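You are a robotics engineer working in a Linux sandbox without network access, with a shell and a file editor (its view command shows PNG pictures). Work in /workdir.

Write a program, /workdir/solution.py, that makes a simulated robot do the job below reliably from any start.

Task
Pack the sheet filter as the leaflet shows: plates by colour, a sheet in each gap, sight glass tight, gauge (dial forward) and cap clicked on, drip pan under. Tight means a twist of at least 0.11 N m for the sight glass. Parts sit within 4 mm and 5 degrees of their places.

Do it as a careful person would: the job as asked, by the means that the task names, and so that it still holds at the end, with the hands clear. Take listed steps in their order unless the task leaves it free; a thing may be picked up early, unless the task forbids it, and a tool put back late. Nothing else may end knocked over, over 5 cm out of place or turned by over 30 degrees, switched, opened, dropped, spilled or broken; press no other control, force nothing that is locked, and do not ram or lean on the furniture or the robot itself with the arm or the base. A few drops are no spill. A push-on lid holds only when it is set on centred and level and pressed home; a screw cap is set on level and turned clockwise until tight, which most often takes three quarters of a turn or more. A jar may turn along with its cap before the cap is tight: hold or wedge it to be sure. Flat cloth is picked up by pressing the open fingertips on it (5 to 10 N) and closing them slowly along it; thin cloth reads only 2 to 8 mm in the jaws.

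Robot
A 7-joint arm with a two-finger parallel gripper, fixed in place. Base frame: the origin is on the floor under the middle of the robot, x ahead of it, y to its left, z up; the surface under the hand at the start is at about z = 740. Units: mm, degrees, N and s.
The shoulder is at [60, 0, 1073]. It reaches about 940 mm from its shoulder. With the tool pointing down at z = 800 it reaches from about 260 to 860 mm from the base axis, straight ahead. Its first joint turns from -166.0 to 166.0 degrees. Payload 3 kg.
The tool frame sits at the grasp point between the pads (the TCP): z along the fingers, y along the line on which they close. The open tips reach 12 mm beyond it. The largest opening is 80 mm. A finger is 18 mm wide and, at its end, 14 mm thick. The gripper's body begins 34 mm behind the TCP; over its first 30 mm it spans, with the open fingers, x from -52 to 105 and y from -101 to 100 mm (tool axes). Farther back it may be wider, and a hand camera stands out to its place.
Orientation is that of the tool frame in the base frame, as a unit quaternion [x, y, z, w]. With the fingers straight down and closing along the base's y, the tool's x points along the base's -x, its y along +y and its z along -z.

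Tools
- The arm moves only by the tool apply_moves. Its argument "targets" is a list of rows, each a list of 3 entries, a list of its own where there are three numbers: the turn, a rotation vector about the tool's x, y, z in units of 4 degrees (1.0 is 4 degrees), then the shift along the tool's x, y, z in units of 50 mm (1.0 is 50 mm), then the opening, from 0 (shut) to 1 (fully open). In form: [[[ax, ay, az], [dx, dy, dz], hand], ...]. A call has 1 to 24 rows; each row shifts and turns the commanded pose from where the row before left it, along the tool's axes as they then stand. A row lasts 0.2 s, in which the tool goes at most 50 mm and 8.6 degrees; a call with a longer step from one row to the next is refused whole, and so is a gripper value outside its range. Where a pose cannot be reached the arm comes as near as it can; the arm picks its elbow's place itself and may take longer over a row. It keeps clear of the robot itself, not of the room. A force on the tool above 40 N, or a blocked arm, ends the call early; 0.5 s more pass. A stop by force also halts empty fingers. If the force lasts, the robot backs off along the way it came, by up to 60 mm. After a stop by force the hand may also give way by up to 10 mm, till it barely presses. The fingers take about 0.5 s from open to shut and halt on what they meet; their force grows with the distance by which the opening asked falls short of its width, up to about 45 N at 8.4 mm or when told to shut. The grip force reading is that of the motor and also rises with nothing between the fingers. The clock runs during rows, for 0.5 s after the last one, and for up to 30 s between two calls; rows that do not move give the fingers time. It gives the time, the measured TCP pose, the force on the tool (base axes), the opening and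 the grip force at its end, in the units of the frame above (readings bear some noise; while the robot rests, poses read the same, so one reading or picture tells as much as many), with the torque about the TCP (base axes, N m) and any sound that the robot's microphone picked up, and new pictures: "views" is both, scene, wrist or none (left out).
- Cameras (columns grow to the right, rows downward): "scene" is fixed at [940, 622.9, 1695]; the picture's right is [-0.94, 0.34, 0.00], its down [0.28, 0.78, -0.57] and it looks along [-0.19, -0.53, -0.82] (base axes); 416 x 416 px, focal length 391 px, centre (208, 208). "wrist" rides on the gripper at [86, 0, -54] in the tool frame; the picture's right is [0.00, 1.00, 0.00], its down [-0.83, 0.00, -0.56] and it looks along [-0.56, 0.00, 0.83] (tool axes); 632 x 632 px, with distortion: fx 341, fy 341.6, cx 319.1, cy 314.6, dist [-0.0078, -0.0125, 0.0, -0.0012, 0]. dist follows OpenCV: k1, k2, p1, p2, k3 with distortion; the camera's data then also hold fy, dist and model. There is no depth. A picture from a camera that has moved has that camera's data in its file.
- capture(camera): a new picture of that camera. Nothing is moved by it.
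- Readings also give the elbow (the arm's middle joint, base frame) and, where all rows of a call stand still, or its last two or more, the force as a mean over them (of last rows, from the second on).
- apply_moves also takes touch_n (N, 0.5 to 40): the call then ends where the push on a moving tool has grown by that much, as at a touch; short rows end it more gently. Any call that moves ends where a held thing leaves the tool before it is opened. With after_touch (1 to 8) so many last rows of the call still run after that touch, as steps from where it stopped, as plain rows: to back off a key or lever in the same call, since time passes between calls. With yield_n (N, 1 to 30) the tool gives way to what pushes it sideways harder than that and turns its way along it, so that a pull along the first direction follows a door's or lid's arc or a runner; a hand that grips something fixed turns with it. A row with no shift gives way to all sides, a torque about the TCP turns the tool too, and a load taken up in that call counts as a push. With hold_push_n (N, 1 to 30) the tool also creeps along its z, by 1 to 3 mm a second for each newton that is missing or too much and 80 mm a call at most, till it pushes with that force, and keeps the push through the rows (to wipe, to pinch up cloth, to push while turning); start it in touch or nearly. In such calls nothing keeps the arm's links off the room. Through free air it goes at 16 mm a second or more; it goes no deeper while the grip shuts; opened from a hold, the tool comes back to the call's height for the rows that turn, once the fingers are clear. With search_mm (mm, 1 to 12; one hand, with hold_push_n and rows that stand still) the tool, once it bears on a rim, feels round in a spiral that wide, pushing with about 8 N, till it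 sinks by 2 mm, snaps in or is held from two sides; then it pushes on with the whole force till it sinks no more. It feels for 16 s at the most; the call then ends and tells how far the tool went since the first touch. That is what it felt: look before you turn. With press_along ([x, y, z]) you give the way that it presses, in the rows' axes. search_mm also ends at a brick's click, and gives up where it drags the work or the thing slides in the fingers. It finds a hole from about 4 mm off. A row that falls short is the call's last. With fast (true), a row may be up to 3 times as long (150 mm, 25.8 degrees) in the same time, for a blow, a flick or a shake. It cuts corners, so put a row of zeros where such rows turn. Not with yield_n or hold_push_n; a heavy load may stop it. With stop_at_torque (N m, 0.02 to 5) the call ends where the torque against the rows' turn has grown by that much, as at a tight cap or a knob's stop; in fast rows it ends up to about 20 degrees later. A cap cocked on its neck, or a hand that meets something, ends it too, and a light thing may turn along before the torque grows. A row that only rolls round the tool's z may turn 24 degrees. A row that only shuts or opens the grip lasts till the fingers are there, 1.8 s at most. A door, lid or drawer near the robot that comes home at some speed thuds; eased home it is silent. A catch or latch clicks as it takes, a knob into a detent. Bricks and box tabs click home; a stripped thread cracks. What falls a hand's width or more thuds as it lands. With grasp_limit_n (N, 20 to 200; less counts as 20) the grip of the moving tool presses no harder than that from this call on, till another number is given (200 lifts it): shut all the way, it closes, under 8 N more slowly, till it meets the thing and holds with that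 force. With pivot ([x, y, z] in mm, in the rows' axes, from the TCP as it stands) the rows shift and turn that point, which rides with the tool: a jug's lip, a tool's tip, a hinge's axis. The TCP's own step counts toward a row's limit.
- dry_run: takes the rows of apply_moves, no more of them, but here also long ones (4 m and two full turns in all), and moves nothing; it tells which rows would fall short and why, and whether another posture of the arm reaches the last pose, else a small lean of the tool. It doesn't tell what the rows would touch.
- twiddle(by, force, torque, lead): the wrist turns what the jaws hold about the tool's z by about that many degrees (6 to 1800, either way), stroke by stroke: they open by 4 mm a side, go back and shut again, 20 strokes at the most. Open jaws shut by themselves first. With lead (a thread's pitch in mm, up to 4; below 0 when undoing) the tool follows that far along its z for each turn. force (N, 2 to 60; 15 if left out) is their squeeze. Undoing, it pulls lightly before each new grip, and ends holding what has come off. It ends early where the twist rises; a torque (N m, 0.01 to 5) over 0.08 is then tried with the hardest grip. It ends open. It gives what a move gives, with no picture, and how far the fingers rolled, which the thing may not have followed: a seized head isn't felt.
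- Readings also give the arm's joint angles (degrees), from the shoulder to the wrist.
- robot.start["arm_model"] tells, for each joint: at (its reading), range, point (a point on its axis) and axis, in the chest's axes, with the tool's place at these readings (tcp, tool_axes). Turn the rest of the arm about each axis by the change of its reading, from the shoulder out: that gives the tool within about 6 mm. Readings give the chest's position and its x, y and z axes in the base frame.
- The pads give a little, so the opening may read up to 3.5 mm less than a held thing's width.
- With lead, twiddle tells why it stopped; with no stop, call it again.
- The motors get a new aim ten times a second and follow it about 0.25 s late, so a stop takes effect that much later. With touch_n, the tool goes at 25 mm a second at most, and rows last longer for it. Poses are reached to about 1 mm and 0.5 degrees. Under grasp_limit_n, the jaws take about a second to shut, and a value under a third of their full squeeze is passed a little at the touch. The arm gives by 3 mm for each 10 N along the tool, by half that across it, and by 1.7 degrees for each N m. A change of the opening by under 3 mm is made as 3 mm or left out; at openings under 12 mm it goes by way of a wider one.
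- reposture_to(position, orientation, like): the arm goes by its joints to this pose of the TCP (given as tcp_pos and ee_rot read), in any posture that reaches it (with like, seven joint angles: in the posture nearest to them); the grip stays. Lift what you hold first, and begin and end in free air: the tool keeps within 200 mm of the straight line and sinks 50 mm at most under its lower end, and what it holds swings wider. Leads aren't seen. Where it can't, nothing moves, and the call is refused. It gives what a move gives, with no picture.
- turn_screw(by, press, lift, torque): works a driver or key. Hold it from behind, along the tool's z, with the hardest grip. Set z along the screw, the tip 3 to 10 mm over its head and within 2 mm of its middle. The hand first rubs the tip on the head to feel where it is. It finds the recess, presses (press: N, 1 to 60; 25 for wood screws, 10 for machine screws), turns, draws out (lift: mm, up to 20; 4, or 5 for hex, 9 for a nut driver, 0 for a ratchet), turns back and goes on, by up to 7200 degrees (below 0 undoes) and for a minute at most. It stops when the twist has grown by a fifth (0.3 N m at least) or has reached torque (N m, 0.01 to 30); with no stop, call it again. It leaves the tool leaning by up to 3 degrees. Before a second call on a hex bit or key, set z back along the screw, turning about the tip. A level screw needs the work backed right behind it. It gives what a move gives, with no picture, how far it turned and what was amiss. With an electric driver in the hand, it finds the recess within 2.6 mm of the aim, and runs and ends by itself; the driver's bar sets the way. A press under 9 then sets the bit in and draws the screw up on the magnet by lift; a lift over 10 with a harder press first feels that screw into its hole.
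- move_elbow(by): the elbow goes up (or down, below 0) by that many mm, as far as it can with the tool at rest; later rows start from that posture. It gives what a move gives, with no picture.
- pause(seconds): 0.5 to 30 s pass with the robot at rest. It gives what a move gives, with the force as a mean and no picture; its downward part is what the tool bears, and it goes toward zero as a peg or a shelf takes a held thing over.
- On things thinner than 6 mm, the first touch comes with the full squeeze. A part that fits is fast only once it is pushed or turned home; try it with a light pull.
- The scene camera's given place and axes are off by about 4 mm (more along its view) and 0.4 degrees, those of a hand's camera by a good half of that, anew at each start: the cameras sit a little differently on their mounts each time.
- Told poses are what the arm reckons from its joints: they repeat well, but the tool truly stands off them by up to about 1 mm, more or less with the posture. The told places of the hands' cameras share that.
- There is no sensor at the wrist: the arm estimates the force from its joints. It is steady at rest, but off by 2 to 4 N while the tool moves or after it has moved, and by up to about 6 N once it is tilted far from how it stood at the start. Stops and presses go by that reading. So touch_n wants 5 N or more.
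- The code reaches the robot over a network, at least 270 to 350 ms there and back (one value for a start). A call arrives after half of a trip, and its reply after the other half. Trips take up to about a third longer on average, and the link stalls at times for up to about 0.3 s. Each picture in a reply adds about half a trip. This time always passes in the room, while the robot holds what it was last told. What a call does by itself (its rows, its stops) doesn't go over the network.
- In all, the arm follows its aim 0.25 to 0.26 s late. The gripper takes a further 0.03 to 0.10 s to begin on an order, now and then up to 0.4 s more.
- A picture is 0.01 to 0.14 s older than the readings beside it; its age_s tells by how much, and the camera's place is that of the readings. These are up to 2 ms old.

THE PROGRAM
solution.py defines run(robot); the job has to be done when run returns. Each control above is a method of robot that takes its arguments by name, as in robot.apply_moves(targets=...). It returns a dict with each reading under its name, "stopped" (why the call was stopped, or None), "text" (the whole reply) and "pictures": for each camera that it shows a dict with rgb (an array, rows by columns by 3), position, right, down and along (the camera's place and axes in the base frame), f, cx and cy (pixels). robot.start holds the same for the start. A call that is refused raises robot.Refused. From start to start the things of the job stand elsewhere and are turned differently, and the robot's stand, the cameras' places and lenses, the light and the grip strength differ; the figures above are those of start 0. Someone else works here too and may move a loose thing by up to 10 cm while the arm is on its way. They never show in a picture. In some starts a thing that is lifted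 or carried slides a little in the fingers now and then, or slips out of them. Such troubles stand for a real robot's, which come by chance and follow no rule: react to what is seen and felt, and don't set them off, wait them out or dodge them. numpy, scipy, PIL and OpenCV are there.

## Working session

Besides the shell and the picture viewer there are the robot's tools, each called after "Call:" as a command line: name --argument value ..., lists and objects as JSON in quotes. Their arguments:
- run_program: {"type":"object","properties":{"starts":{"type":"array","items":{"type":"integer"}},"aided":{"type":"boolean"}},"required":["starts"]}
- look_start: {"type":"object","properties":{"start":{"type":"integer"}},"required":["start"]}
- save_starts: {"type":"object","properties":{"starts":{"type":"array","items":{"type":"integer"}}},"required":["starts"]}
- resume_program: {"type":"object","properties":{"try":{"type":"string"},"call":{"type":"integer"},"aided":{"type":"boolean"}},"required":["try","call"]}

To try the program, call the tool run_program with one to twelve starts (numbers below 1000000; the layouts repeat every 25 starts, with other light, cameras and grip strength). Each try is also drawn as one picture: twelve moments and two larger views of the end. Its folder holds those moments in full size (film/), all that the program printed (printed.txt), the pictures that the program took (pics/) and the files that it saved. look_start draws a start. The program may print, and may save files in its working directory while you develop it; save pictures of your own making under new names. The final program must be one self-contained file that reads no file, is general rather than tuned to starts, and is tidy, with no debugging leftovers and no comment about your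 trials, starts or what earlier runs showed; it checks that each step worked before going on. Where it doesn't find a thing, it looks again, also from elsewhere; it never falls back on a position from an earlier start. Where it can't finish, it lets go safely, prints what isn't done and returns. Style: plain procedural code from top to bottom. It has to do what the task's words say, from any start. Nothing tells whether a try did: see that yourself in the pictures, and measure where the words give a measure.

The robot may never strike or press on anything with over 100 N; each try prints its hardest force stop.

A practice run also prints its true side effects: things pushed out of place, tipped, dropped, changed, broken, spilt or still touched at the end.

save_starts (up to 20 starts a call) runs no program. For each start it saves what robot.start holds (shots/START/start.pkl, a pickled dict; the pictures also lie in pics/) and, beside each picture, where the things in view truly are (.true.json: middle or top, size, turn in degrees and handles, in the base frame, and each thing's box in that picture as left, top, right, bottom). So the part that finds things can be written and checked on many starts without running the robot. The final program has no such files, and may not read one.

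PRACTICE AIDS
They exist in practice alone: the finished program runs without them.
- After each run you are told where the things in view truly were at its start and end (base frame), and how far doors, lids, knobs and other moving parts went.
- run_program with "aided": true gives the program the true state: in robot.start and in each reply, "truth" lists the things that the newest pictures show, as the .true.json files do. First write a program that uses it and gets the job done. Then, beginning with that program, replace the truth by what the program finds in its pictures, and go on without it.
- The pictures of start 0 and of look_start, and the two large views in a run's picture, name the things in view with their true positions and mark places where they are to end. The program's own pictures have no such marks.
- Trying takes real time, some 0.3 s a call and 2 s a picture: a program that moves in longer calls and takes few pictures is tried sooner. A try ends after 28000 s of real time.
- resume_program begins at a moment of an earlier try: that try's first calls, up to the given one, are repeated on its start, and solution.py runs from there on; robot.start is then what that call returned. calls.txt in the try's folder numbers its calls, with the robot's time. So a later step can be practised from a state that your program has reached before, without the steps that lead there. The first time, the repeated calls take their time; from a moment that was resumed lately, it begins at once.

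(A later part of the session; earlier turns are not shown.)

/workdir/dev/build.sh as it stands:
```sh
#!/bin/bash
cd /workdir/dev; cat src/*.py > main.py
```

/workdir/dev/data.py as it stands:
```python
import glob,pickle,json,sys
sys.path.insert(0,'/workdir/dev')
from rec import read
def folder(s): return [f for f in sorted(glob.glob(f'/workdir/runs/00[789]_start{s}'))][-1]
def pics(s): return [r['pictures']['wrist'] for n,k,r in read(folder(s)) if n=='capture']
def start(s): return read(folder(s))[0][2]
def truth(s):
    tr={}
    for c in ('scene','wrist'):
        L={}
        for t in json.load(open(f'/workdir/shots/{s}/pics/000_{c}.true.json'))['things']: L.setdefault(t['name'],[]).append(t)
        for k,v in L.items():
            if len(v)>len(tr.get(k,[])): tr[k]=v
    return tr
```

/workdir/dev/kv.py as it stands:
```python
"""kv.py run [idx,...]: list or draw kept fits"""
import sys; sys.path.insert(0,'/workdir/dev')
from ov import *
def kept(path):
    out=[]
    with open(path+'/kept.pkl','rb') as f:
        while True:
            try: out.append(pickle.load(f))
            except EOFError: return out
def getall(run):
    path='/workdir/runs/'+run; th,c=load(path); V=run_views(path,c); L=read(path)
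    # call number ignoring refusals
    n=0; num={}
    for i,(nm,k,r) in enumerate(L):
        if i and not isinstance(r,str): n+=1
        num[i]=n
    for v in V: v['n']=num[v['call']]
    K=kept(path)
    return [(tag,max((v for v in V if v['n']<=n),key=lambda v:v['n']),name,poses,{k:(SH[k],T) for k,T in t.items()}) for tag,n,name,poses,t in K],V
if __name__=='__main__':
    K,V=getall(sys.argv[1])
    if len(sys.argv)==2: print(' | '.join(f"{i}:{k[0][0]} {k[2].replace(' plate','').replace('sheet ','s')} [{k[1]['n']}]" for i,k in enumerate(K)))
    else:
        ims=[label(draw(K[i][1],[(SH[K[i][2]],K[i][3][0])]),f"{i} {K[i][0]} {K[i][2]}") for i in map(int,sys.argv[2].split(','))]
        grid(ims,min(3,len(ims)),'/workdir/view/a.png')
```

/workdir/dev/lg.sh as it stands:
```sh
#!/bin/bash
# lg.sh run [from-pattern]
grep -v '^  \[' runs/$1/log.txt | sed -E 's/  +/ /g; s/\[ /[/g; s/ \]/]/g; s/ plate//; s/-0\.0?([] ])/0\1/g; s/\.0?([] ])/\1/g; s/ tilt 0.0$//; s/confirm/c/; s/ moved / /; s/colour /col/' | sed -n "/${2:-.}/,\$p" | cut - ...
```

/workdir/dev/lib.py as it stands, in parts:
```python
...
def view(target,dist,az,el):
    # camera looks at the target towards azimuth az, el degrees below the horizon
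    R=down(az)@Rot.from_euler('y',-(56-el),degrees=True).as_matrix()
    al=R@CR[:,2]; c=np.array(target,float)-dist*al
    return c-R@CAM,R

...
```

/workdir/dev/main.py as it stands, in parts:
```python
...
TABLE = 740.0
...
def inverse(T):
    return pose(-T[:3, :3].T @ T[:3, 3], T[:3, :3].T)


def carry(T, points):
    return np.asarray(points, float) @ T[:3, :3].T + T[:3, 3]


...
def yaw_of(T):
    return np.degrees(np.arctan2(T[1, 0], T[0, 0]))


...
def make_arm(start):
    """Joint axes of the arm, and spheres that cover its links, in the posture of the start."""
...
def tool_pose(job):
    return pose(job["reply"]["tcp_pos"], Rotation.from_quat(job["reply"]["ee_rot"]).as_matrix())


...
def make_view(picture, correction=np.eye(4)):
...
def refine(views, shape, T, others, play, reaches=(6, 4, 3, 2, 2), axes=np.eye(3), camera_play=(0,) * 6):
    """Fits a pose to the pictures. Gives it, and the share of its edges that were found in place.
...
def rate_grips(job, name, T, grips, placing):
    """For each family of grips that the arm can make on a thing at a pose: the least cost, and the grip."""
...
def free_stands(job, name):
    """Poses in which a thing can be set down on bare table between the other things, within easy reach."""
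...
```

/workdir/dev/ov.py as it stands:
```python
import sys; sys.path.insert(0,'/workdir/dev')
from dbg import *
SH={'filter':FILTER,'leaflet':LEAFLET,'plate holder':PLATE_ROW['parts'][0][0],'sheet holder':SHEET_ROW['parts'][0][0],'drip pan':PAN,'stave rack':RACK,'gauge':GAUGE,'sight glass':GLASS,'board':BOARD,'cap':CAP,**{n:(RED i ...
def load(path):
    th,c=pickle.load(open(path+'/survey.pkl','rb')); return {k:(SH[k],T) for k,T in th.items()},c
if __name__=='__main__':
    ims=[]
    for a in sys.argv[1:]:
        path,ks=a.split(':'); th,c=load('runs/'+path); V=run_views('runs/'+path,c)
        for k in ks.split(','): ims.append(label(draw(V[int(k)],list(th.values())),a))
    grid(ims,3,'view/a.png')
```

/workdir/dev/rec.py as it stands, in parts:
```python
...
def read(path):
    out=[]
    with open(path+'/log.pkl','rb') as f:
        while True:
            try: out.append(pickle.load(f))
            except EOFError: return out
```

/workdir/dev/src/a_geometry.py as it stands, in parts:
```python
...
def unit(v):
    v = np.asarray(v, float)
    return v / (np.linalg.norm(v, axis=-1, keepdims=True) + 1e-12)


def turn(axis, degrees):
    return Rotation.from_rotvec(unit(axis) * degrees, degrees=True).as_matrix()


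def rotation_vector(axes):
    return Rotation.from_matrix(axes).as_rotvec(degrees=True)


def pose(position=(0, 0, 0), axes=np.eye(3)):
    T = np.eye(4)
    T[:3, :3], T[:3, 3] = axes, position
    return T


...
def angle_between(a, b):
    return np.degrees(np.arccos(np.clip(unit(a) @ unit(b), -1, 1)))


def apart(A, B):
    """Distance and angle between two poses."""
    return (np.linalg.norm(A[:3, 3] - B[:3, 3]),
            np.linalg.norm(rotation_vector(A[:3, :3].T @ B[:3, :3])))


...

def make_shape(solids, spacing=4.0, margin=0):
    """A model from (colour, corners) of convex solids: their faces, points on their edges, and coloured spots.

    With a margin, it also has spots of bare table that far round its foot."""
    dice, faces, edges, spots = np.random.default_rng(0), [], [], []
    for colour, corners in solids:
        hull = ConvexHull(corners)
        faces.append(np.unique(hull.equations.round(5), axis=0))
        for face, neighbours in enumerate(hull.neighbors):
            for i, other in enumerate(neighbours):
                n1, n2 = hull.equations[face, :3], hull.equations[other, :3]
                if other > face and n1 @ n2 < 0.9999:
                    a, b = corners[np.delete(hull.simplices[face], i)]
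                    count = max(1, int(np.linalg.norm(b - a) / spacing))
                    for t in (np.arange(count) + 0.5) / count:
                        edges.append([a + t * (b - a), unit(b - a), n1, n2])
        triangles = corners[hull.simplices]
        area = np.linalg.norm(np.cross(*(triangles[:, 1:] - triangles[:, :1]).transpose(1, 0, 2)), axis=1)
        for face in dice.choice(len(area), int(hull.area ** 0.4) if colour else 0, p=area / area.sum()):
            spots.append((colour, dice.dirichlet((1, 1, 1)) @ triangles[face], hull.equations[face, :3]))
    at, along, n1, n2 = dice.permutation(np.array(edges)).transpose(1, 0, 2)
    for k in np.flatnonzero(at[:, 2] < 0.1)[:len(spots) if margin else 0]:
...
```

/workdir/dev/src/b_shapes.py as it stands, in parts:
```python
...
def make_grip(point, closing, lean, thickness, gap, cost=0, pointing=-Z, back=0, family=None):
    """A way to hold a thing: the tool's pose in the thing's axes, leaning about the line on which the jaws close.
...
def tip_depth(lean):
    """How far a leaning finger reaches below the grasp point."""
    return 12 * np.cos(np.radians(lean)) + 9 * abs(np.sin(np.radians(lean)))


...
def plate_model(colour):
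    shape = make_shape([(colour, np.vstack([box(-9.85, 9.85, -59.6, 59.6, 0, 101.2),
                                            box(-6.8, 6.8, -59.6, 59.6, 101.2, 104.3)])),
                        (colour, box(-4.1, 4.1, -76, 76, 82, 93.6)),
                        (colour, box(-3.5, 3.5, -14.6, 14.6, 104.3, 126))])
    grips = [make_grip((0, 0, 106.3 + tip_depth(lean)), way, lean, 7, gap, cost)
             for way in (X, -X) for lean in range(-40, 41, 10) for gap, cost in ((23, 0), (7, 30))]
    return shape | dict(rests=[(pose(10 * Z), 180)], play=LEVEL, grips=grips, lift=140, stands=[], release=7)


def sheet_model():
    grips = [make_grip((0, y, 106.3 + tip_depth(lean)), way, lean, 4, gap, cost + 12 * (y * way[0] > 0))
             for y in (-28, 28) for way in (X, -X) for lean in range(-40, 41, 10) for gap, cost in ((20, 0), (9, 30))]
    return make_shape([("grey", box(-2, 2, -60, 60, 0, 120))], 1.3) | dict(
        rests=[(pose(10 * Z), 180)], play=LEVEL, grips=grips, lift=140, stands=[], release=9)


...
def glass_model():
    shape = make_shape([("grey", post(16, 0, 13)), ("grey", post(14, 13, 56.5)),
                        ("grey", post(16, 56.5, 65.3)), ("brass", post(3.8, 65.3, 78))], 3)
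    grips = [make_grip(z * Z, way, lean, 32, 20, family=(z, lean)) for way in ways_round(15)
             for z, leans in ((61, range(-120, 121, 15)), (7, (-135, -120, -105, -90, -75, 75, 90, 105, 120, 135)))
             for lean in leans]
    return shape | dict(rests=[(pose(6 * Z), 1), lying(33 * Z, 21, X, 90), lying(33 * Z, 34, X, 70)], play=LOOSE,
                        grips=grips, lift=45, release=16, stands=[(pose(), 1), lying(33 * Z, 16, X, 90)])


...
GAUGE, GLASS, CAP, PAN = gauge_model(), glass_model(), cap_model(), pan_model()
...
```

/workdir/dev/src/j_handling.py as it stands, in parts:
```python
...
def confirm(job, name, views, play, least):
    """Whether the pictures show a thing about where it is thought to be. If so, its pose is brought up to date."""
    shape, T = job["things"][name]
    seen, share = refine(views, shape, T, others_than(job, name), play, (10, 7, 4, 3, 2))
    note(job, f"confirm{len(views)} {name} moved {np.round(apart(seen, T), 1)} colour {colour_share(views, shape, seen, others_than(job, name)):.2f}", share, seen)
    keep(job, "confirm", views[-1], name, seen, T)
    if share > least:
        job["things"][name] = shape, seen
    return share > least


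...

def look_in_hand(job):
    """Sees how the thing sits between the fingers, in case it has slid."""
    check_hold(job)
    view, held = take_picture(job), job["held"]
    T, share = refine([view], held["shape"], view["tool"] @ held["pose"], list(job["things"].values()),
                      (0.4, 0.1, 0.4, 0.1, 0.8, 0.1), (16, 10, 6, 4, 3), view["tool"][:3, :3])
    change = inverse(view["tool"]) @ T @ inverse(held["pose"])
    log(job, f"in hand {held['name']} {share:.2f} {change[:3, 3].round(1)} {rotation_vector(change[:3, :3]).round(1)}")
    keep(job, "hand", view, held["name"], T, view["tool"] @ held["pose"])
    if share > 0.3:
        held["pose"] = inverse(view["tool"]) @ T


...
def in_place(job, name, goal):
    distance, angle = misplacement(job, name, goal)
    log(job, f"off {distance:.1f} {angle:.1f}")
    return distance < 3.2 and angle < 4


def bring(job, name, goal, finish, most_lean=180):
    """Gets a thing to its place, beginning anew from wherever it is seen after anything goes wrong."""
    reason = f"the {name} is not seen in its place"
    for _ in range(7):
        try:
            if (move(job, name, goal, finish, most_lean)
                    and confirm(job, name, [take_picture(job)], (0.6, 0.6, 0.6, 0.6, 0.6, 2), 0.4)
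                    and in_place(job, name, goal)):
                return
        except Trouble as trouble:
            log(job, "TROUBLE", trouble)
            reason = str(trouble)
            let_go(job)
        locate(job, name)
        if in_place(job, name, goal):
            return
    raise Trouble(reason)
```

View /workdir/view/a.png

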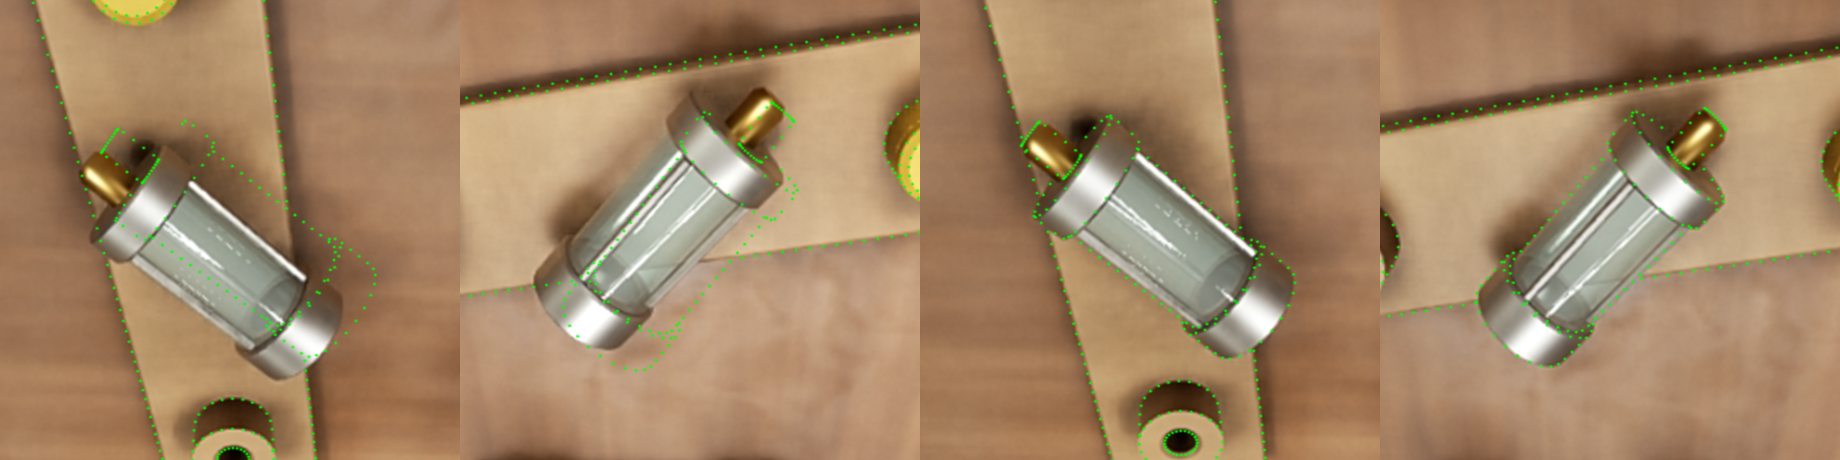

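```bash
cd /workdir; cat >> dev/dbg.py <<'E'
def fake_job(st,things):
    class R: txt=sys.stdout; n=0
    job=dict(robot=R,reply=st,arm=make_arm(st),things=dict(things),floor=TABLE,held=None,hand=1.0,correction=np.eye(4))
    job["aim"]=tool_pose(job); job["mount"]=inverse(job["aim"])@make_view(st["pictures"]["wrist"])["told"]; return job
E
cat > /tmp/a.py <<'E'
import sys; sys.path.insert(0,'/workdir/dev')
from kv import *
K,V=getall('019_start3'); st=read('/workdir/runs/019_start3')[0][2]
job=fake_job(st,K[-1][4]); name='sight glass'; shape,T=job['things'][name]; print(T.round(2), job['things']['filter'][1].round(2))
f=lambda d:{k:round(v[0]) for k,v in d.items()}
print(f(rate_grips(job,name,T,shape['grips'],False)))
for s in free_stands(job,name)[:15]:
    print(s[:3,3].round(), s[:3,2].round(1), f(rate_grips(job,name,s,shape['grips'],False)))
E
python3 /tmp/a.py
```

```text
[[ 7.6000e-01  6.0000e-02 -6.4000e-01  5.5645e+02]
 [-6.4000e-01 -6.0000e-02 -7.6000e-01  5.1589e+02]
 [-8.0000e-02  1.0000e+00 -1.0000e-02  7.6376e+02]
 [ 0.0000e+00  0.0000e+00  0.0000e+00  1.0000e+00]] [[  0.    -1.     0.   537.77]
 [  1.     0.     0.   134.86]
 [  0.     0.     1.   740.  ]
 [  0.     0.     0.     1.  ]]
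{(61, -120): 61, (61, -90): 58, (61, -75): 85, (7, -90): 25, (7, -75): 38, (61, 75): 51, (61, 90): 43, (61, 120): 56, (7, 75): 38, (7, 90): 25}
[488. 400. 740.] [0. 0. 1.] {(61, 15): 13, (61, 30): 22, (61, 45): 32, (61, 0): 3, (61, -15): 13, (61, 60): 59, (61, -45): 34, (61, -30): 22}
[488. 439. 756.] [ 0. -1.  0.] {(61, -75): 51, (61, -60): 58, (61, 75): 51, (61, 90): 20, (61, 105): 37, (61, 120): 53, (7, 105): 49, (7, 120): 54}
[454. 419. 756.] [ 0.9 -0.5  0. ] {}
[454. 380. 756.] [0.9 0.5 0. ] {(7, -75): 47, (7, 75): 47}
[488. 361. 756.] [0. 1. 0.] {(61, -105): 48, (61, -90): 20, (61, -75): 37, (61, -60): 51, (61, 105): 62, (61, 120): 57}
[522. 380. 756.] [-0.9  0.5  0. ] {}
[522. 419. 756.] [-0.9 -0.5  0. ] {(61, -120): 57, (61, -105): 36, (61, -90): 22, (61, 90): 23, (61, 105): 36, (61, 120): 50}
[368.  85. 740.] [0. 0. 1.] {(61, 15): 42, (61, 60): 83}
[368. 124. 756.] [ 0. -1.  0.] {(61, -45): 78}
[334. 104. 756.] [ 0.9 -0.5  0. ] {}
[334.  65. 756.] [0.9 0.5 0. ] {}
[368.  46. 756.] [0. 1. 0.] {(7, -120): 75, (7, 120): 75, (7, 135): 77}
[402.  65. 756.] [-0.9  0.5  0. ] {}
[402. 104. 756.] [-0.9 -0.5  0. ] {}
[563. -80. 740.] [0. 0. 1.] {(61, 30): 22, (61, 45): 33, (61, 60): 47, (61, 0): 5, (61, 15): 14, (61, -30): 25, (61, -45): 40, (61, -15): 13}
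```

```bash
cd /workdir; grep -n -B3 -A3 'thud' runs/019_start5/log.txt | cut -c1-330 | head -24; python3 - <<'E'
import re
p='/workdir/dev/src/'
def sub(f,a,b):
    s=open(p+f).read(); assert s.count(a)==1,(f,a,s.count(a)); open(p+f,'w').write(s.replace(a,b))
sub('a_geometry.py','def make_shape(solids, spacing=4.0, margin=0):','def make_shape(solids, spacing=4.0, margin=0, fewest=1):')
sub('a_geometry.py','count = max(1, int(','count = max(fewest, int(')
sub('b_shapes.py','((23, 0), (7, 30))]','((23, 0), (5.5, 30))]')
sub('b_shapes.py','stands=[], release=7)','stands=[], release=5.5)')
sub('b_shapes.py','''    grips = [make_grip((0, y, 106.3 + tip_depth(lean)), way, lean, 4, gap, cost + 12 * (y * way[0] > 0))
''','''    grips = [make_grip((0, y, 106.3 + tip_depth(lean)), way, lean, 4, gap,
                       cost + (0 if y * way[0] > 0 and -30 < lean < 0 else 50))
''')
sub('b_shapes.py','0, 120))], 1.3)','0, 120))], 6, fewest=6)')
sub('b_shapes.py','lean, 32, 20, family=(z, lean))','lean, 32, 20, back=4, family=(z, lean))')
sub('i_grips.py','''    shape, T = job["things"][name]
    here =''','''    shape, T = job["things"][name]
    if shape is GLASS and angle_between(T[:3, 2], Z) > 20:
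        level = unit(np.cross(Z, T[:3, 2]))
        T = pose(T[:3, 3], np.c_[level, np.cross(T[:3, 2], level), T[:3, 2]])
        job["things"][name] = shape, T
    here =''')
sub('j_handling.py','''    T, share = refine([view], held["shape"], view["tool"] @ held["pose"], list(job["things"].values()),
                      (0.4, 0.1, 0.4, 0.1, 0.8, 0.1), (16, 10, 6, 4, 3), view["tool"][:3, :3])
''','''    share, T = fit_in_hand(view, held["shape"], view["tool"] @ held["pose"], list(job["things"].values()))
''')
sub('j_handling.py','''def look_in_hand(job):''','''def fit_in_hand(view, shape, expected, others):
    """The pose of a held thing, which may have slid and turned between the pads, and how well it fits."""
    tool, best = view["tool"], (-np.inf, 0, expected)
    down = unit(-tool[2, :3] * (1, 0, 1))
    for sunk, angle in [(0, 0)] + [(sunk, angle) for sunk in range(0, 25, 3) for angle in (0, -5, 5, -11, 11)]:
        guess = tool @ pose(sunk * down, turn(Y, angle)) @ inverse(tool) @ expected
        T, share = refine([view], shape, guess, others, (1.5, 0.3, 1.5, 0.3, 2, 0.3), (14, 8, 5, 3, 2), tool[:3, :3])
        merit = share - 0.003 * sum(apart(T, expected))
        if merit > best[0]:
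            best = merit, share, T
        if best[0] > 0.9:
            break
    return best[1:]


def look_in_hand(job):''')
sub('j_handling.py','''                    and in_place(job, name, goal)):
                return''','''                    and in_place(job, name, goal)):
                job["things"][name] = job["things"][name][0], goal
                return''')
E
dev/build.sh; cat > /tmp/a.py <<'E'
import sys,time; sys.path.insert(0,'/workdir/dev')
from kv import *
np.set_printoptions(precision=1,suppress=True)
K,V=getall('019_start5'); ims=[]
for i in (15,18,21,24,29,37,47,68,86,1):
    tag,v,name,poses,th=K[i]; t=time.time()
    sh,T=fit_in_hand(v,SH[name],poses[1],list(th.values()))
    ch=inverse(v['tool'])@T@inverse(poses[1])@v['tool']
    print(i,name,round(sh,2),ch[:3,3],rotation_vector(ch[:3,:3]),round(time.time()-t,1))
E
python3 /tmp/a.py
```

```text
136-  [99] 229.4 apply n1  [589.1, -486.7, 898.1] F [-0.1, 0.3, -1.5] w 23.7 0.0 q [-42, 41, -1, 84, 1, 55, -8]
137-  [100] 231.4 apply n4 {'touch_n': 8} [589.1, -487.0, 867.9] F [0.4, -1.0, 1.1] w 23.7 0.0 q [-42, 44, -1, 84, 1, 52, -8]
138-  [101] 232.9 apply n2  [589.1, -487.0, 868.0] F [0.2, -1.2, 0.9] w 3.2 43.3 q [-42, 43, -1, 84, 1, 52, -8] mean force: [0.23, -1.19, 0.87]
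139:  [102] 235.4 apply n8  [589.3, -486.6, 1007.5] F [-0.9, -0.9, -1.1] w 0.0 32.9 q [-41, 34, -2, 79, 1, 67, -8] heard: thud stopped in row 8: the held thing left the tool; the commanded pose is now the measured one
140-TROUBLE the sheet 1 slipped out of the fingers
141-  [103] 236.6 apply n2  [589.3, -486.7, 1007.7] F [-0.8, -0.8, -1.2] w 13.1 0.0 q [-41, 34, -2, 79, 1, 67, -8] mean force: [-0.82, -0.82, -1.1]
142-  [104] 238.2 apply n4  [589.0, -486.2, 1057.7] F [1.6, 0.0, -0.9] w 13.1 0.0 q [-41, 32, -2, 74, 1, 73, -8]
15 sheet 1 0.97 [0.2 0.1 0.1] [ 0.   0.2 -0. ] 0.0
18 sheet 2 0.97 [ 0.4  0.1 -0.4] [ 0.  -0.1 -0. ] 0.0
21 sheet 3 0.91 [0.6 0.  3. ] [-0.  -0.8 -0. ] 0.1
24 sheet 3 1.0 [0.2 0.  2.3] [ 0.   0.5 -0. ] 0.0
29 sheet 3 0.98 [ 1.2 -0.   0. ] [-0.  -1.2 -0. ] 0.0
37 sheet 3 0.94 [-0.5  0.   5.7] [-0.   1.1 -0. ] 0.1
47 sheet 3 0.94 [0.9 0.  8.3] [ 0.   0.4 -0. ] 0.2
68 gauge 0.44 [13.7  0.5 22. ] [0.  4.5 0.1] 1.2
86 gauge 0.53 [-0.4  0.1  2.6] [ 0.   0.2 -0. ] 0.9
1 first red plate 0.88 [0.8 0.1 0.8] [ 0.  -0.2  0. ] 0.9
```

Call:
run_program --starts '[0,1,3,5,9,14]' --aided true

```text
start 0: the program ran to its end; ended at 355 s after 189 calls; force stops 0; side effects: none; picture: runs/020_start0/film.png
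truly, at the start (base frame, mm): inlet plate middle [532.0, -252.0, 813.0], turned 98.0 degrees; outlet plate middle [518.0, -153.0, 813.0], turned 98.0 degrees; inlet plate middle [525.0, -203.0, 813.0], turned 98.0 degrees; outlet plate middle [510.0, -104.0, 813.0], turned 98.0 degrees; filter sheet middle [809.0, -257.0, 810.0], turned 77.0 degrees; filter sheet middle [818.0, -220.0, 810.0], turned 77.0 degrees; filter sheet middle [826.0, -183.0, 810.0], turned 77.0 degrees; filter sheet middle [834.0, -146.0, 810.0], turned 77.0 degrees; filter sheet middle [842.0, -109.0, 810.0], turned 77.0 degrees; drip pan middle [791.0, 313.0, 755.0], turned 76.0 degrees; pressure gauge middle [838.0, 453.0, 790.0], turned 76.0 degrees; sight glass middle [775.0, 454.0, 763.0], turned 151.0 degrees; vent cap middle [695.0, 489.0, 757.0], turned 76.0 degrees; leaflet middle [450.0, 321.0, 873.0], turned 92.0 degrees; oak stave middle [652.0, 581.0, 800.0], turned 90.0 degrees
truly, at the end (base frame, mm): inlet plate middle [688.0, 47.0, 843.0], turned 90.0 degrees; outlet plate middle [688.0, 72.0, 843.0], turned 90.0 degrees; inlet plate middle [688.0, 99.0, 843.0], turned 90.0 degrees; outlet plate middle [688.0, 124.0, 843.0], turned 90.0 degrees; filter sheet middle [689.0, 33.0, 840.0], turned 90.0 degrees; filter sheet middle [689.0, 59.0, 840.0], turned 90.0 degrees; filter sheet middle [689.0, 85.0, 840.0], turned 90.0 degrees; filter sheet middle [689.0, 111.0, 840.0], turned 90.0 degrees; filter sheet middle [689.0, 138.0, 840.0], turned 90.0 degrees; drip pan middle [791.0, 313.0, 755.0], turned 76.0 degrees; pressure gauge middle [838.0, 453.0, 790.0], turned 76.0 degrees; sight glass middle [775.0, 454.0, 763.0], turned 151.0 degrees; vent cap middle [695.0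, 489.0, 757.0], turned 76.0 degrees; fittings board middle [768.0, 471.0, 752.0], turned 76.0 degrees; oak stave middle [732.0, 581.0, 800.0], turned 90.0 degrees; oak stave middle [732.0, 623.0, 800.0], turned 90.0 degrees
Stopped: there is no way to hold the gauge. Not done: gauge, sight glass, cap, drip pan.
203

start 1: the program ran to its end; ended at 346 s after 189 calls; force stops 0; side effects: none; picture: runs/020_start1/film.png
truly, at the start (base frame, mm): inlet plate middle [545.0, -409.0, 813.0], turned 118.0 degrees; outlet plate middle [499.0, -321.0, 813.0], turned 118.0 degrees; inlet plate middle [522.0, -365.0, 813.0], turned 118.0 degrees; outlet plate middle [475.0, -277.0, 813.0], turned 118.0 degrees; filter sheet middle [784.0, -366.0, 810.0], turned 120.0 degrees; filter sheet middle [765.0, -333.0, 810.0], turned 120.0 degrees; filter sheet middle [746.0, -299.0, 810.0], turned 120.0 degrees; filter sheet middle [727.0, -266.0, 810.0], turned 120.0 degrees; filter sheet middle [709.0, -233.0, 810.0], turned 120.0 degrees; drip pan middle [745.0, 156.0, 755.0], turned 112.0 degrees; pressure gauge middle [750.0, 375.0, 751.0], turned 69.0 degrees; sight glass middle [699.0, 323.0, 787.0], turned 74.0 degrees; vent cap middle [640.0, 360.0, 757.0], turned 171.0 degrees; leaflet middle [426.0, 101.0, 873.0], turned 94.0 degrees
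truly, at the end (base frame, mm): inlet plate middle [638.0, -103.0, 843.0], turned 90.0 degrees; outlet plate middle [638.0, -78.0, 843.0], turned 90.0 degrees; inlet plate middle [638.0, -51.0, 843.0], turned 90.0 degrees; outlet plate middle [638.0, -26.0, 843.0], turned 90.0 degrees; filter sheet middle [639.0, -118.0, 840.0], turned 90.0 degrees; filter sheet middle [638.0, -91.0, 840.0], turned 90.0 degrees; filter sheet middle [638.0, -65.0, 840.0], turned 90.0 degrees; filter sheet middle [639.0, -40.0, 840.0], turned 90.0 degrees; filter sheet middle [639.0, -13.0, 840.0], turned 90.0 degrees; drip pan middle [745.0, 156.0, 755.0], turned 112.0 degrees; pressure gauge middle [750.0, 375.0, 751.0], turned 69.0 degrees; sight glass middle [699.0, 323.0, 787.0], turned 74.0 degrees; vent cap middle [640.0, 360.0, 757.0], turned 171.0 degrees; oak stave middle [682.0, 431.0, 800.0], turned 90.0 degrees; fittings board middle [704.0, 322.0, 752.0], turned 74.0 degrees; oak stave middle [682.0, 473.0, 800.0], turned 90.0 degrees
Stopped: there is no way to hold the gauge. Not done: gauge, sight glass, cap, drip pan.
185

start 3: the program ran to its end; ended at 820 s after 380 calls; force stops 0; side effects: none; picture: runs/020_start3/film.png
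truly, at the start (base frame, mm): inlet plate middle [402.0, -203.0, 813.0], turned 72.0 degrees; outlet plate middle [433.0, -108.0, 813.0], turned 72.0 degrees; inlet plate middle [417.0, -156.0, 813.0], turned 72.0 degrees; outlet plate middle [448.0, -61.0, 813.0], turned 72.0 degrees; filter sheet middle [594.0, -229.0, 810.0], turned 55.0 degrees; filter sheet middle [616.0, -198.0, 810.0], turned 55.0 degrees; filter sheet middle [638.0, -167.0, 810.0], turned 55.0 degrees; filter sheet middle [660.0, -136.0, 810.0], turned 55.0 degrees; filter sheet middle [682.0, -105.0, 810.0], turned 55.0 degrees; drip pan middle [550.0, 316.0, 755.0], turned 110.0 degrees; pressure gauge middle [607.0, 497.0, 790.0], turned 101.0 degrees; sight glass middle [524.0, 492.0, 764.0], turned -58.0 degrees; vent cap middle [463.0, 470.0, 757.0], turned 101.0 degrees; plate holder middle [425.0, -132.0, 753.0], turned 72.0 degrees
truly, at the end (base frame, mm): inlet plate middle [538.0, 97.0, 843.0], turned 90.0 degrees; outlet plate middle [539.0, 122.0, 843.0], turned 90.0 degrees; inlet plate middle [539.0, 148.0, 843.0], turned 90.0 degrees; outlet plate middle [538.0, 174.0, 843.0], turned 90.0 degrees; filter sheet middle [539.0, 186.0, 840.0], turned 90.0 degrees; filter sheet middle [539.0, 160.0, 840.0], turned 90.0 degrees; filter sheet middle [539.0, 134.0, 840.0], turned 90.0 degrees; filter sheet middle [539.0, 109.0, 840.0], turned 90.0 degrees; filter sheet middle [539.0, 82.0, 840.0], turned 90.0 degrees; drip pan middle [558.0, 137.0, 755.0], turned 89.0 degrees; pressure gauge middle [538.0, 21.0, 895.0], turned 91.0 degrees; sight glass middle [540.0, 249.0, 891.0], turned 16.0 degrees; vent cap middle [540.0, 249.0, 928.0], turned 56.0 degrees; sheet holder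 middle [638.0, -167.0, 757.0], turned 55.0 degrees; plate holder middle [425.0, -132.0, 753.0], turned 72.0 degrees
Stopped: the drip pan is not to be seen. Not done: drip pan.
444

start 5: the program ran to its end; ended at 690 s after 325 calls; force stops 0; side effects: none; picture: runs/020_start5/film.png
truly, at the start (base frame, mm): inlet plate middle [216.0, -402.0, 813.0], turned 36.0 degrees; outlet plate middle [296.0, -343.0, 813.0], turned 36.0 degrees; inlet plate middle [256.0, -372.0, 813.0], turned 36.0 degrees; outlet plate middle [337.0, -313.0, 813.0], turned 36.0 degrees; filter sheet middle [479.0, -596.0, 810.0], turned 55.0 degrees; filter sheet middle [501.0, -564.0, 810.0], turned 55.0 degrees; filter sheet middle [523.0, -533.0, 810.0], turned 55.0 degrees; filter sheet middle [544.0, -502.0, 810.0], turned 55.0 degrees; filter sheet middle [566.0, -471.0, 810.0], turned 55.0 degrees; drip pan middle [754.0, -224.0, 755.0], turned 18.0 degrees; pressure gauge middle [885.0, -96.0, 790.0], turned 40.0 degrees; sight glass middle [836.0, -37.0, 787.0], turned 40.0 degrees; vent cap middle [790.0, 16.0, 757.0], turned 40.0 degrees; plate holder middle [276.0, -358.0, 753.0], turned 36.0 degrees
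truly, at the end (base frame, mm): inlet plate middle [520.0, -312.0, 843.0], turned 45.0 degrees; outlet plate middle [538.0, -294.0, 843.0], turned 45.0 degrees; inlet plate middle [556.0, -275.0, 843.0], turned 45.0 degrees; outlet plate middle [574.0, -258.0, 843.0], turned 45.0 degrees; filter sheet middle [584.0, -248.0, 840.0], turned 45.0 degrees; filter sheet middle [566.0, -267.0, 840.0], turned 45.0 degrees; filter sheet middle [548.0, -285.0, 840.0], turned 45.0 degrees; filter sheet middle [529.0, -303.0, 840.0], turned 45.0 degrees; drip pan middle [560.0, -300.0, 755.0], turned 45.0 degrees; sight glass middle [629.0, -206.0, 891.0], turned 10.0 degrees; vent cap middle [629.0, -206.0, 928.0], turned 11.0 degrees; leaflet middle [489.0, -34.0, 873.0], turned 50.0 degrees; sheet holder middle [523.0, -533.0, 757.0], turned 55.0 degrees; fittings board middle [839.0, -41.0, 752.0], turned 40.0 degrees
Stopped: the drip pan is not to be seen. Not done: drip pan.
384

start 9: the program ran to its end; ended at 676 s after 313 calls; force stops 0; side effects: none; picture: runs/020_start9/film.png
truly, at the start (base frame, mm): inlet plate middle [733.0, 412.0, 813.0], turned -69.0 degrees; outlet plate middle [769.0, 319.0, 813.0], turned -69.0 degrees; inlet plate middle [751.0, 366.0, 813.0], turned -69.0 degrees; outlet plate middle [787.0, 272.0, 813.0], turned -69.0 degrees; filter sheet middle [501.0, 315.0, 810.0], turned -83.0 degrees; filter sheet middle [506.0, 277.0, 810.0], turned -83.0 degrees; filter sheet middle [510.0, 239.0, 810.0], turned -83.0 degrees; filter sheet middle [515.0, 202.0, 810.0], turned -83.0 degrees; filter sheet middle [519.0, 164.0, 810.0], turned -83.0 degrees; drip pan middle [619.0, -124.0, 755.0], turned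 73.0 degrees; pressure gauge middle [594.0, -254.0, 752.0], turned -17.0 degrees; sight glass middle [713.0, -286.0, 776.0], turned -79.0 degrees; vent cap middle [736.0, -282.0, 757.0], turned -79.0 degrees; fittings board middle [659.0, -297.0, 752.0], turned -79.0 degrees; sheet holder middle [510.0, 239.0, 757.0], turned -83.0 degrees
truly, at the end (base frame, mm): inlet plate middle [662.0, 103.0, 843.0], turned -90.0 degrees; outlet plate middle [662.0, 78.0, 843.0], turned -90.0 degrees; inlet plate middle [662.0, 52.0, 843.0], turned -90.0 degrees; outlet plate middle [660.0, 26.0, 843.0], turned -90.0 degrees; filter sheet middle [661.0, 117.0, 840.0], turned -90.0 degrees; filter sheet middle [661.0, 90.0, 840.0], turned -90.0 degrees; filter sheet middle [661.0, 65.0, 840.0], turned -90.0 degrees; filter sheet middle [661.0, 39.0, 840.0], turned -90.0 degrees; filter sheet middle [661.0, 13.0, 840.0], turned -90.0 degrees; drip pan middle [642.0, 65.0, 755.0], turned -92.0 degrees; pressure gauge middle [662.0, 179.0, 895.0], turned -89.0 degrees; sight glass middle [660.0, -49.0, 891.0], turned -64.0 degrees; vent cap middle [660.0, -49.0, 928.0], turned -110.0 degrees; sheet holder middle [510.0, 239.0, 757.0], turned -83.0 degrees; leaflet middle [901.0, -95.0, 873.0], turned -91.0 degrees; fittings board middle [659.0, -297.0, 752.0], turned -79.0 degrees
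The filter is packed.
377

start 14: the program ran to its end; ended at 337 s after 189 calls; force stops 0; side effects: none; picture: runs/020_start14/film.png
truly, at the start (base frame, mm): inlet plate middle [223.0, -420.0, 813.0], turned 30.0 degrees; outlet plate middle [309.0, -370.0, 813.0], turned 30.0 degrees; inlet plate middle [266.0, -395.0, 813.0], turned 30.0 degrees; outlet plate middle [353.0, -345.0, 813.0], turned 30.0 degrees; filter sheet middle [430.0, -619.0, 810.0], turned 46.0 degrees; filter sheet middle [456.0, -592.0, 810.0], turned 46.0 degrees; filter sheet middle [483.0, -564.0, 810.0], turned 46.0 degrees; filter sheet middle [509.0, -537.0, 810.0], turned 46.0 degrees; filter sheet middle [535.0, -509.0, 810.0], turned 46.0 degrees; drip pan middle [756.0, -258.0, 755.0], turned 10.0 degrees; pressure gauge middle [946.0, -122.0, 759.0], turned -128.0 degrees; sight glass middle [890.0, -96.0, 787.0], turned 44.0 degrees; vent cap middle [845.0, -32.0, 757.0], turned 74.0 degrees; plate holder middle [288.0, -383.0, 753.0], turned 30.0 degrees
truly, at the end (base frame, mm): inlet plate middle [521.0, -314.0, 843.0], turned 45.0 degrees; outlet plate middle [538.0, -294.0, 843.0], turned 45.0 degrees; inlet plate middle [557.0, -275.0, 843.0], turned 45.0 degrees; outlet plate middle [574.0, -257.0, 843.0], turned 45.0 degrees; filter sheet middle [584.0, -248.0, 840.0], turned 45.0 degrees; filter sheet middle [566.0, -266.0, 840.0], turned 45.0 degrees; filter sheet middle [547.0, -285.0, 840.0], turned 45.0 degrees; filter sheet middle [530.0, -303.0, 840.0], turned 45.0 degrees; filter sheet middle [510.0, -322.0, 840.0], turned 45.0 degrees; drip pan middle [756.0, -258.0, 755.0], turned 10.0 degrees; pressure gauge middle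 [946.0, -122.0, 759.0], turned -128.0 degrees; sight glass middle [890.0, -96.0, 787.0], turned 44.0 degrees; vent cap middle [845.0, -32.0, 757.0], turned 74.0 degrees; fittings board middle [894.0, -99.0, 752.0], turned 44.0 degrees; oak stave middle [928.0, 35.0, 800.0], turned 45.0 degrees; oak stave middle [958.0, 65.0, 800.0], turned 45.0 degrees
Stopped: there is no way to hold the gauge. Not done: gauge, sight glass, cap, drip pan.
189
```

```bash
cd /workdir; python3 dev/sm.py 020 700; dev/lg.sh 020_start3 "plan drip" | head -20
```

```text
## 020_start0 hand sheet 1 0.94 -0 0.3 1.8 -0.1 2.2 -0; TROUBLE there is no way to hold the gauge; gauge off 515.5 14.2; TROUBLE there is no way to hold the gauge; gauge off 515.1 14.2; TROUBLE there is no way to hold the gauge; gauge off 515.3 14.2; TROUBLE there is no way to hold the gauge; gauge off 515.4 14.1; TROUBLE there is no way to hold the gauge; gauge off 515.2 14.2; TROUBLE there is no way to hold the gauge; gauge off 515.4 14.1; TROUBLE there is no way to hold the gauge; gauge off 515.5 14.1
## 020_start1 TROUBLE there is no way to hold the gauge; gauge off 584.5 90.8; TROUBLE there is no way to hold the gauge; gauge off 584.1 90.2; TROUBLE there is no way to hold the gauge; gauge off 584.4 90.3; TROUBLE there is no way to hold the gauge; gauge off 584.2 89.8; TROUBLE there is no way to hold the gauge; gauge off 584.3 90.1; TROUBLE there is no way to hold the gauge; gauge off 584.2 90.5; TROUBLE there is no way to hold the gauge; gauge off 584.2 90.2
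## 020_start14 TROUBLE there is no way to hold the gauge; gauge off 554.8 174.9; TROUBLE there is no way to hold the gauge; gauge off 554.6 174.6; TROUBLE there is no way to hold the gauge; gauge off 554.2 174.7; TROUBLE there is no way to hold the gauge; gauge off 555.0 174.9; TROUBLE there is no way to hold the gauge; gauge off 554.4 174.5; TROUBLE there is no way to hold the gauge; gauge off 554.7 174.9; TROUBLE there is no way to hold the gauge; gauge off 554.8 174.8
## 020_start3 no snap at 0.3; 1 gauge mv0.2 col0.2 sh0.48; gauge off 2.8 1.1; 2 sight glass mv3.0 col0.55 sh0.34; plan sight glass: direct inf best 170 of 29 here 15 there 1; hand sight glass 0.54 -3.8 -0.2 1 -0 -3.8 -0.1; 2 sight glass mv3.3 col0.39 sh0.28; sight glass off 345.8 0.7; 2 cap mv1.8 col0.47 sh0.08; TROUBLE there is no free way for the arm; hand drip pan 0.68 0.6 -0.3 0.4 0.2 5.5 -0.1; drip pan off 246.4 20.2; TROUBLE there is no free way for the arm; hand drip pan 0.67 0.3 -0.3 0.5 0.2 6.1 -0.1; drip pan off 246.6 20.0; 1 drip pan mv0.9 col0.68 sh0.5; hand drip pan 0.65 1.3 -0.3 -1.1 0.1 -2.7 -0.2; stroke -177 to -20 grip [ 0 -104 20] lean 40; 2 drip pan mv3.8 col0.0 sh0.74; stroke -21 to -2
## 020_start5 STOP second blue  [54] 1stopped in row 5: the held thing left the tool; the commanded pose is now the measured one; TROUBLE the second blue plate slipped out of the fingers; 2 second blue plate mv3.0 col0.38 sh0.18; second blue off 241.7 8.9; hand sheet 2 0.87 0.8 0.1 5.4 0 8.1 -0; sheet 2 set down left 91.1; hand sheet 2 0.89 -2.1 -0.1 2.3 -0.1 5.3 0; hand sheet 3 0.86 0.4 0.1 5.7 -0.1 8.5 0.1; 2 gauge mv4.1 col0.92 sh0.74; 1 gauge mv0.4 col0.52 sh0.52; 1 sight glass mv0.9 col0.74 sh0.53; 2 cap mv2.7 col0.0 sh0.07; 1 drip pan mv0.5 col0.72 sh0.48; stroke -178 to -99 grip [-51 -3517] lean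 6; stroke -98 to -20 grip [ 0 -104 20] lean 40; 2 drip pan mv3.1 col0.0 sh0.0; drip pan 0.07; drip pan 0
## 020_start9 second blue set down left 85.6; second blue set down left 86.3; second blue set down left 85.7; second blue set down left 90.3; second blue off 2.9 1.1; plan gauge: direct 164 best 164 of 49 here 30 there 120; hand gauge 0.57 -0.1 -0.1 0.1 -0 2.5 0; plan sight glass: direct inf best 129 of 29 here 14 there 1; sight glass off 229.0 0.1; 2 cap mv2.2 col0.41 sh0.15; hand drip pan 0.59 0 0.3 -0.2 -0.3 -2.3 0.1; stroke -178 to -20 grip [ 0 -104 20] lean 80
plan drip pan: direct 49 best 49 of 1 here 38 there 70
c1 drip pan [0.9 0.1] col0.68 0.60 [180.8 -11 0] yaw 20
TROUBLE there is no free way for the arm
in hand drip pan 0.68 [0.6 -0.3 0.4] [0.2 5.5 -0.1]
set down left 0.0
c2 drip pan [0.4 0] col0.94 0.68 [180.9 -10.9 -0.2] yaw 20.2 tilt 0.4
off 246.4 20.2
plan drip pan: direct 50 best 50 of 1 here 33 there 70
c1 drip pan [0.7 0] col0.70 0.58 [180.4 -10.4 -0.2] yaw 20.2 tilt 0.4
TROUBLE there is no free way for the arm
in hand drip pan 0.67 [0.3 -0.3 0.5] [0.2 6.1 -0.1]
set down left 0.0
c2 drip pan [0.6 0.1] col0.95 0.66 [181 -10.6 -0.4] yaw 20 tilt 0.7
off 246.6 20.0
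plan drip pan: direct 50 best 50 of 1 here 33 there 70
c1 drip pan [0.9 0.1] col0.68 0.50 [180.3 -10.1 -0.4] yaw 19.9 tilt 0.7
in hand drip pan 0.65 [1.3 -0.3 -1.1] [0.1 -2.7 -0.2]
set down left 2.6
c1 drip pan [0.8 0.5] col0.65 0.61 [0 -177.1 0.7] yaw -0.5 tilt 0.6
off 1.2 0.7
```

```bash
cd /workdir; cat > dev/inhand.py <<'E'
"""in-hand fit against truth for aided runs"""
import sys,glob; sys.path.insert(0,'/workdir/dev')
from kv import *
np.set_printoptions(precision=1,suppress=True)
TN={'sheet':'filter sheet','plate':'plate','gauge':'pressure gauge','glass':'sight glass','cap':'vent cap','pan':'drip pan'}
for path in sorted(glob.glob('/workdir/runs/'+sys.argv[1]+'*')):
    run=path.split('/')[-1]; K,V=getall(run); L=read(path)
    for i,(tag,v,name,poses,th) in enumerate(K):
        if tag!='hand': continue
        tr=L[v['call']][2].get('truth'); tr=tr if isinstance(tr,list) else tr['things']
        key=[t for k,t in TN.items() if k in name][0]; c=[carry(T,SH[name]['middle']) for T in poses]
        cand=[t for t in tr if key in t['name']]
        if not cand: continue
        t=min(cand,key=lambda t:np.linalg.norm(t['centre']-c[0]))
        e=[(np.array(t['centre'])-x)@poses[1][:3,:3] for x in c]
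        if max(np.linalg.norm(e,axis=1))>float(sys.argv[2]): print(run[9:],i,name,'fit err',e[0],'slid',e[1],'tilt',t['tilt'],round(angle_between(poses[0][:3,2],Z),1))
E
python3 dev/inhand.py 020 2.0
```

```text
0 13 sheet 1 fit err [-0.2  0.2  0.2] slid [ 0.2  2.2 -2.5] tilt 3 2.3
3 33 sight glass fit err [-2.1  1.3  2.8] slid [ 0.4  1.9 -1.1] tilt 4 4.0
3 44 drip pan fit err [-0.1 -0.2  1.2] slid [ 0.1 -1.3 -2.7] tilt 4 5.2
3 47 drip pan fit err [0.2 0.1 0.5] slid [ 0.5 -0.7 -3.8] tilt 6 6.3
3 50 drip pan fit err [ 0.9 -0.5 -2.2] slid [ 1.1 -2.   0.6] tilt 1 2.9
5 18 sheet 2 fit err [-0.3 -1.7 -0. ] slid [-0.2  6.8 -8.8] tilt 9 8.1
5 19 sheet 2 fit err [ 0.  -0.   0.1] slid [ 0.1  3.4 -3.8] tilt 5 5.1
5 22 sheet 3 fit err [ 0.1 -1.   0.3] slid [ 0.3  7.5 -8.8] tilt 9 8.4
5 44 drip pan fit err [-0.2 -0.8 -2.4] slid [ 0.  -1.5 -0.5] tilt 0 1.4
```

```bash
cd /workdir; cat > /tmp/a.py <<'E'
import sys; sys.path.insert(0,'/workdir/dev')
from kv import *
np.set_printoptions(precision=1,suppress=True)
def tp(r): return pose(r['tcp_pos'],Rotation.from_quat(r['ee_rot']).as_matrix())
for run in sys.argv[1:]:
  K,V=getall(run); L0=read('/workdir/runs/'+run); L=[x for x in L0 if not isinstance(x[2],str)]
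  F=K[0][4]['filter'][1]; print(run,F[:3,3],yaw_of(F)); last=None
  for j,(tag,v,name,poses,th) in enumerate(K):
    if tag!='hand' or name not in SHEETS+PLATES: continue
    n=v['n']; i=[i for i in range(n+1,n+8) if 'touch_n' in L[i][1]][0]
    H=inverse(v['tool'])@poses[0]; T=tp(L[i][2]); B=inverse(F)@T@H
    tr=L[n][2]['truth']; c=carry(poses[0],SH[name]['middle']); t=min(tr,key=lambda t:np.linalg.norm(t['centre']-c))
    print(name[:11],'fit',B[:3,3],rotation_vector(B[:3,:3]),'F',np.array(L[i][2]['ft_force'])@F[:3,:3],'err',(t['centre']-c)@F[:3,:3],t['tilt'])
E
python3 /tmp/a.py 020_start9 020_start3
```

```text
020_start9 [662.4  64.9 740. ] -90.0034651827934
first red p fit [-38.6   0.6  39.6] [ 0.1 -0.2 -0.1] F [ 0.4 -0.9  1.1] err [-0.7 -0.9  0. ] 0
second red  fit [ 12.6   0.5 125.2] [0.2 0.  0.2] F [ 1.1 -3.  -1.4] err [-0.2 -0.1  0.6] 0
first blue  fit [-13.3  -0.4  39.6] [ 0.1  0.  -0.1] F [ 1.  -1.4  3.1] err [-0.1  0.5  0. ] 0
second blue fit [ 39.7  -0.8 124. ] [-0.2 -0.3 -0.1] F [ 0.6 -1.6 -2.4] err [0.1 0.5 0.3] 0
second blue fit [ 39.7   0.1 125.2] [ 0.   0.3 -0.2] F [-0.2 -1.9 -1.1] err [-0.6  0.2  0.2] 0
second blue fit [ 38.2   0.4 125.6] [0. 0. 0.] F [ 1.8 -3.3 -0.3] err [-0.   0.3  0.2] 0
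second blue fit [ 39.5   2.5 128. ] [ 0.2 -0.  -0. ] F [ 1.4 -1.  -0.1] err [-0.2 -0.   0.4] 0
second blue fit [38.8 -2.  39.9] [-0.2 -0.  -0. ] F [-0.7 -2.5  2.9] err [-0.6 -0.2  0. ] 0
sheet 1 fit [-51.4   0.3 127.4] [0.1 0.1 0.2] F [ 1.1  1.4 -1. ] err [-0.1 -0.3 -0.6] 0
sheet 2 fit [-25.7  -0.8  40. ] [-0.2 -0.   0.3] F [ 1.2 -0.4  1.3] err [-0.5  0.2 -0.1] 0
sheet 3 fit [-0.4 -0.9 40.1] [-0.2  0.2  0. ] F [ 1.3 -0.5  1.8] err [-0.3  0.   0.2] 0
sheet 4 fit [26.  -1.1 40.1] [-0.2 -0.1 -0.2] F [ 0.2 -0.5  4. ] err [-0.3 -0.  -0.2] 0
sheet 5 fit [52.1 -0.9 40.2] [-0.2 -0.   0.1] F [ 2.4 -1.3  3.8] err [-0.3 -0.1 -0.5] 0
020_start3 [537.8 134.9 740. ] 89.97445429547575
first red p fit [-39.2  -0.6  39.6] [-0.   0.  -0.1] F [-2.1  1.8  3.2] err [0.4 0.2 0.6] 0
second red  fit [12.4 -0.1 39.7] [ 0.1  0.  -0.2] F [-1.   2.4  2.4] err [ 0.7 -0.5  0. ] 0
first blue  fit [-12.6  -0.3  39.4] [-0.1 -0.1 -0.2] F [0.8 0.6 3.4] err [ 0.1 -1.   0.3] 0
second blue fit [39.   0.1 39.5] [ 0.  -0.1 -0.1] F [-0.8  0.3  1.4] err [ 0.1 -0.5  0.4] 0
sheet 1 fit [-52.1  -1.2  40. ] [-0.2 -0.1 -0.2] F [-1.8 -2.6  1.7] err [-0.1 -0.2 -0.2] 0
sheet 2 fit [-26.2  -0.8  40.2] [ 0.   0.1 -0.2] F [-0.8 -2.7  5.4] err [ 0.3  0.  -0.2] 0
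sheet 3 fit [-0.1 -1.  40.2] [-0.1 -0.   0. ] F [-0.1 -2.7  4.9] err [ 0.1 -0.6 -0.1] 0
sheet 4 fit [25.8 -0.9 40.4] [-0.1  0.   0.1] F [-0.7 -1.7  2.7] err [0.1 0.1 0. ] 0
sheet 5 fit [52.  -0.7 40. ] [-0.   0.1 -0.1] F [-1.2  1.6  2.3] err [-0.2  0.1  0.2] 0
```

```bash
cd /workdir; for s in 0 1 14; do dev/lg.sh 020_start$s "c2 gauge" | head -2; done; cat > dev/kin.py <<'E'
"""Kinematic rehearsal of the whole job on the 25 layouts, with perfect sight"""
import sys,io,time; sys.path.insert(0,'/workdir/dev')
from ov import *
import main as M
FOUND=pickle.load(open('/workdir/dev/found.pkl','rb'))
E
python3 -c "
import pickle
F=pickle.load(open('dev/found.pkl','rb')); print(type(F),list(F)[:30]); d=F[0]; print({k:(type(v),len(v)) for k,v in d.items()}); print(d['gauge'])"; cat dev/data.py
```

```text
c2 gauge [0.3 0.6] col0.91 0.71 [367.7 -149.3 12.1] yaw -14.1 tilt 0.3
plan gauge: direct inf best inf of 1 here 0 there 97
c2 gauge [1.6 1.2] col0.75 0.69 [426.8 -147.7 9.4] yaw -21.2 tilt 88.4
plan gauge: direct inf best inf of 1 here 0 there 84
c2 gauge [0.6 0.4] col0.70 0.86 [402.5 -205.3 17.5] yaw -172.7 tilt 89.6
plan gauge: direct inf best inf of 1 here 0 there 108
<class 'dict'> [0, 1, 2, 3, 4, 5, 6, 7, 8, 9, 10, 11, 12, 13, 14, 15, 16, 17, 18, 19, 20, 21, 22, 23, 24]
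{'filter': (<class 'numpy.ndarray'>, 4), 'leaflet': (<class 'numpy.ndarray'>, 4), 'plates': (<class 'numpy.ndarray'>, 4), 'sheets': (<class 'numpy.ndarray'>, 4), 'pan': (<class 'numpy.ndarray'>, 4), 'rack': (<class 'numpy.ndarray'>, 4), 'cap': (<class 'numpy.ndarray'>, 4), 'gauge': (<class 'numpy.ndarray'>, 4), 'glass': (<class 'numpy.ndarray'>, 4), 'board': (<class 'numpy.ndarray'>, 4)}
[[ 2.60053402e-01 -9.63848852e-01 -5.80311927e-02  8.41150994e+02]
 [ 9.47959428e-01  2.66275987e-01 -1.74556643e-01  4.62261679e+02]
 [ 1.83698533e-01 -9.61716733e-03  9.82935582e-01  7.53456864e+02]
 [ 0.00000000e+00  0.00000000e+00  0.00000000e+00  1.00000000e+00]]
import glob,pickle,json,sys
sys.path.insert(0,'/workdir/dev')
from rec import read
def folder(s): return [f for f in sorted(glob.glob(f'/workdir/runs/00[789]_start{s}'))][-1]
def pics(s): return [r['pictures']['wrist'] for n,k,r in read(folder(s)) if n=='capture']
def start(s): return read(folder(s))[0][2]
def truth(s):
    tr={}
    for c in ('scene','wrist'):
        L={}
        for t in json.load(open(f'/workdir/shots/{s}/pics/000_{c}.true.json'))['things']: L.setdefault(t['name'],[]).append(t)
        for k,v in L.items():
            if len(v)>len(tr.get(k,[])): tr[k]=v
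    return tr
```

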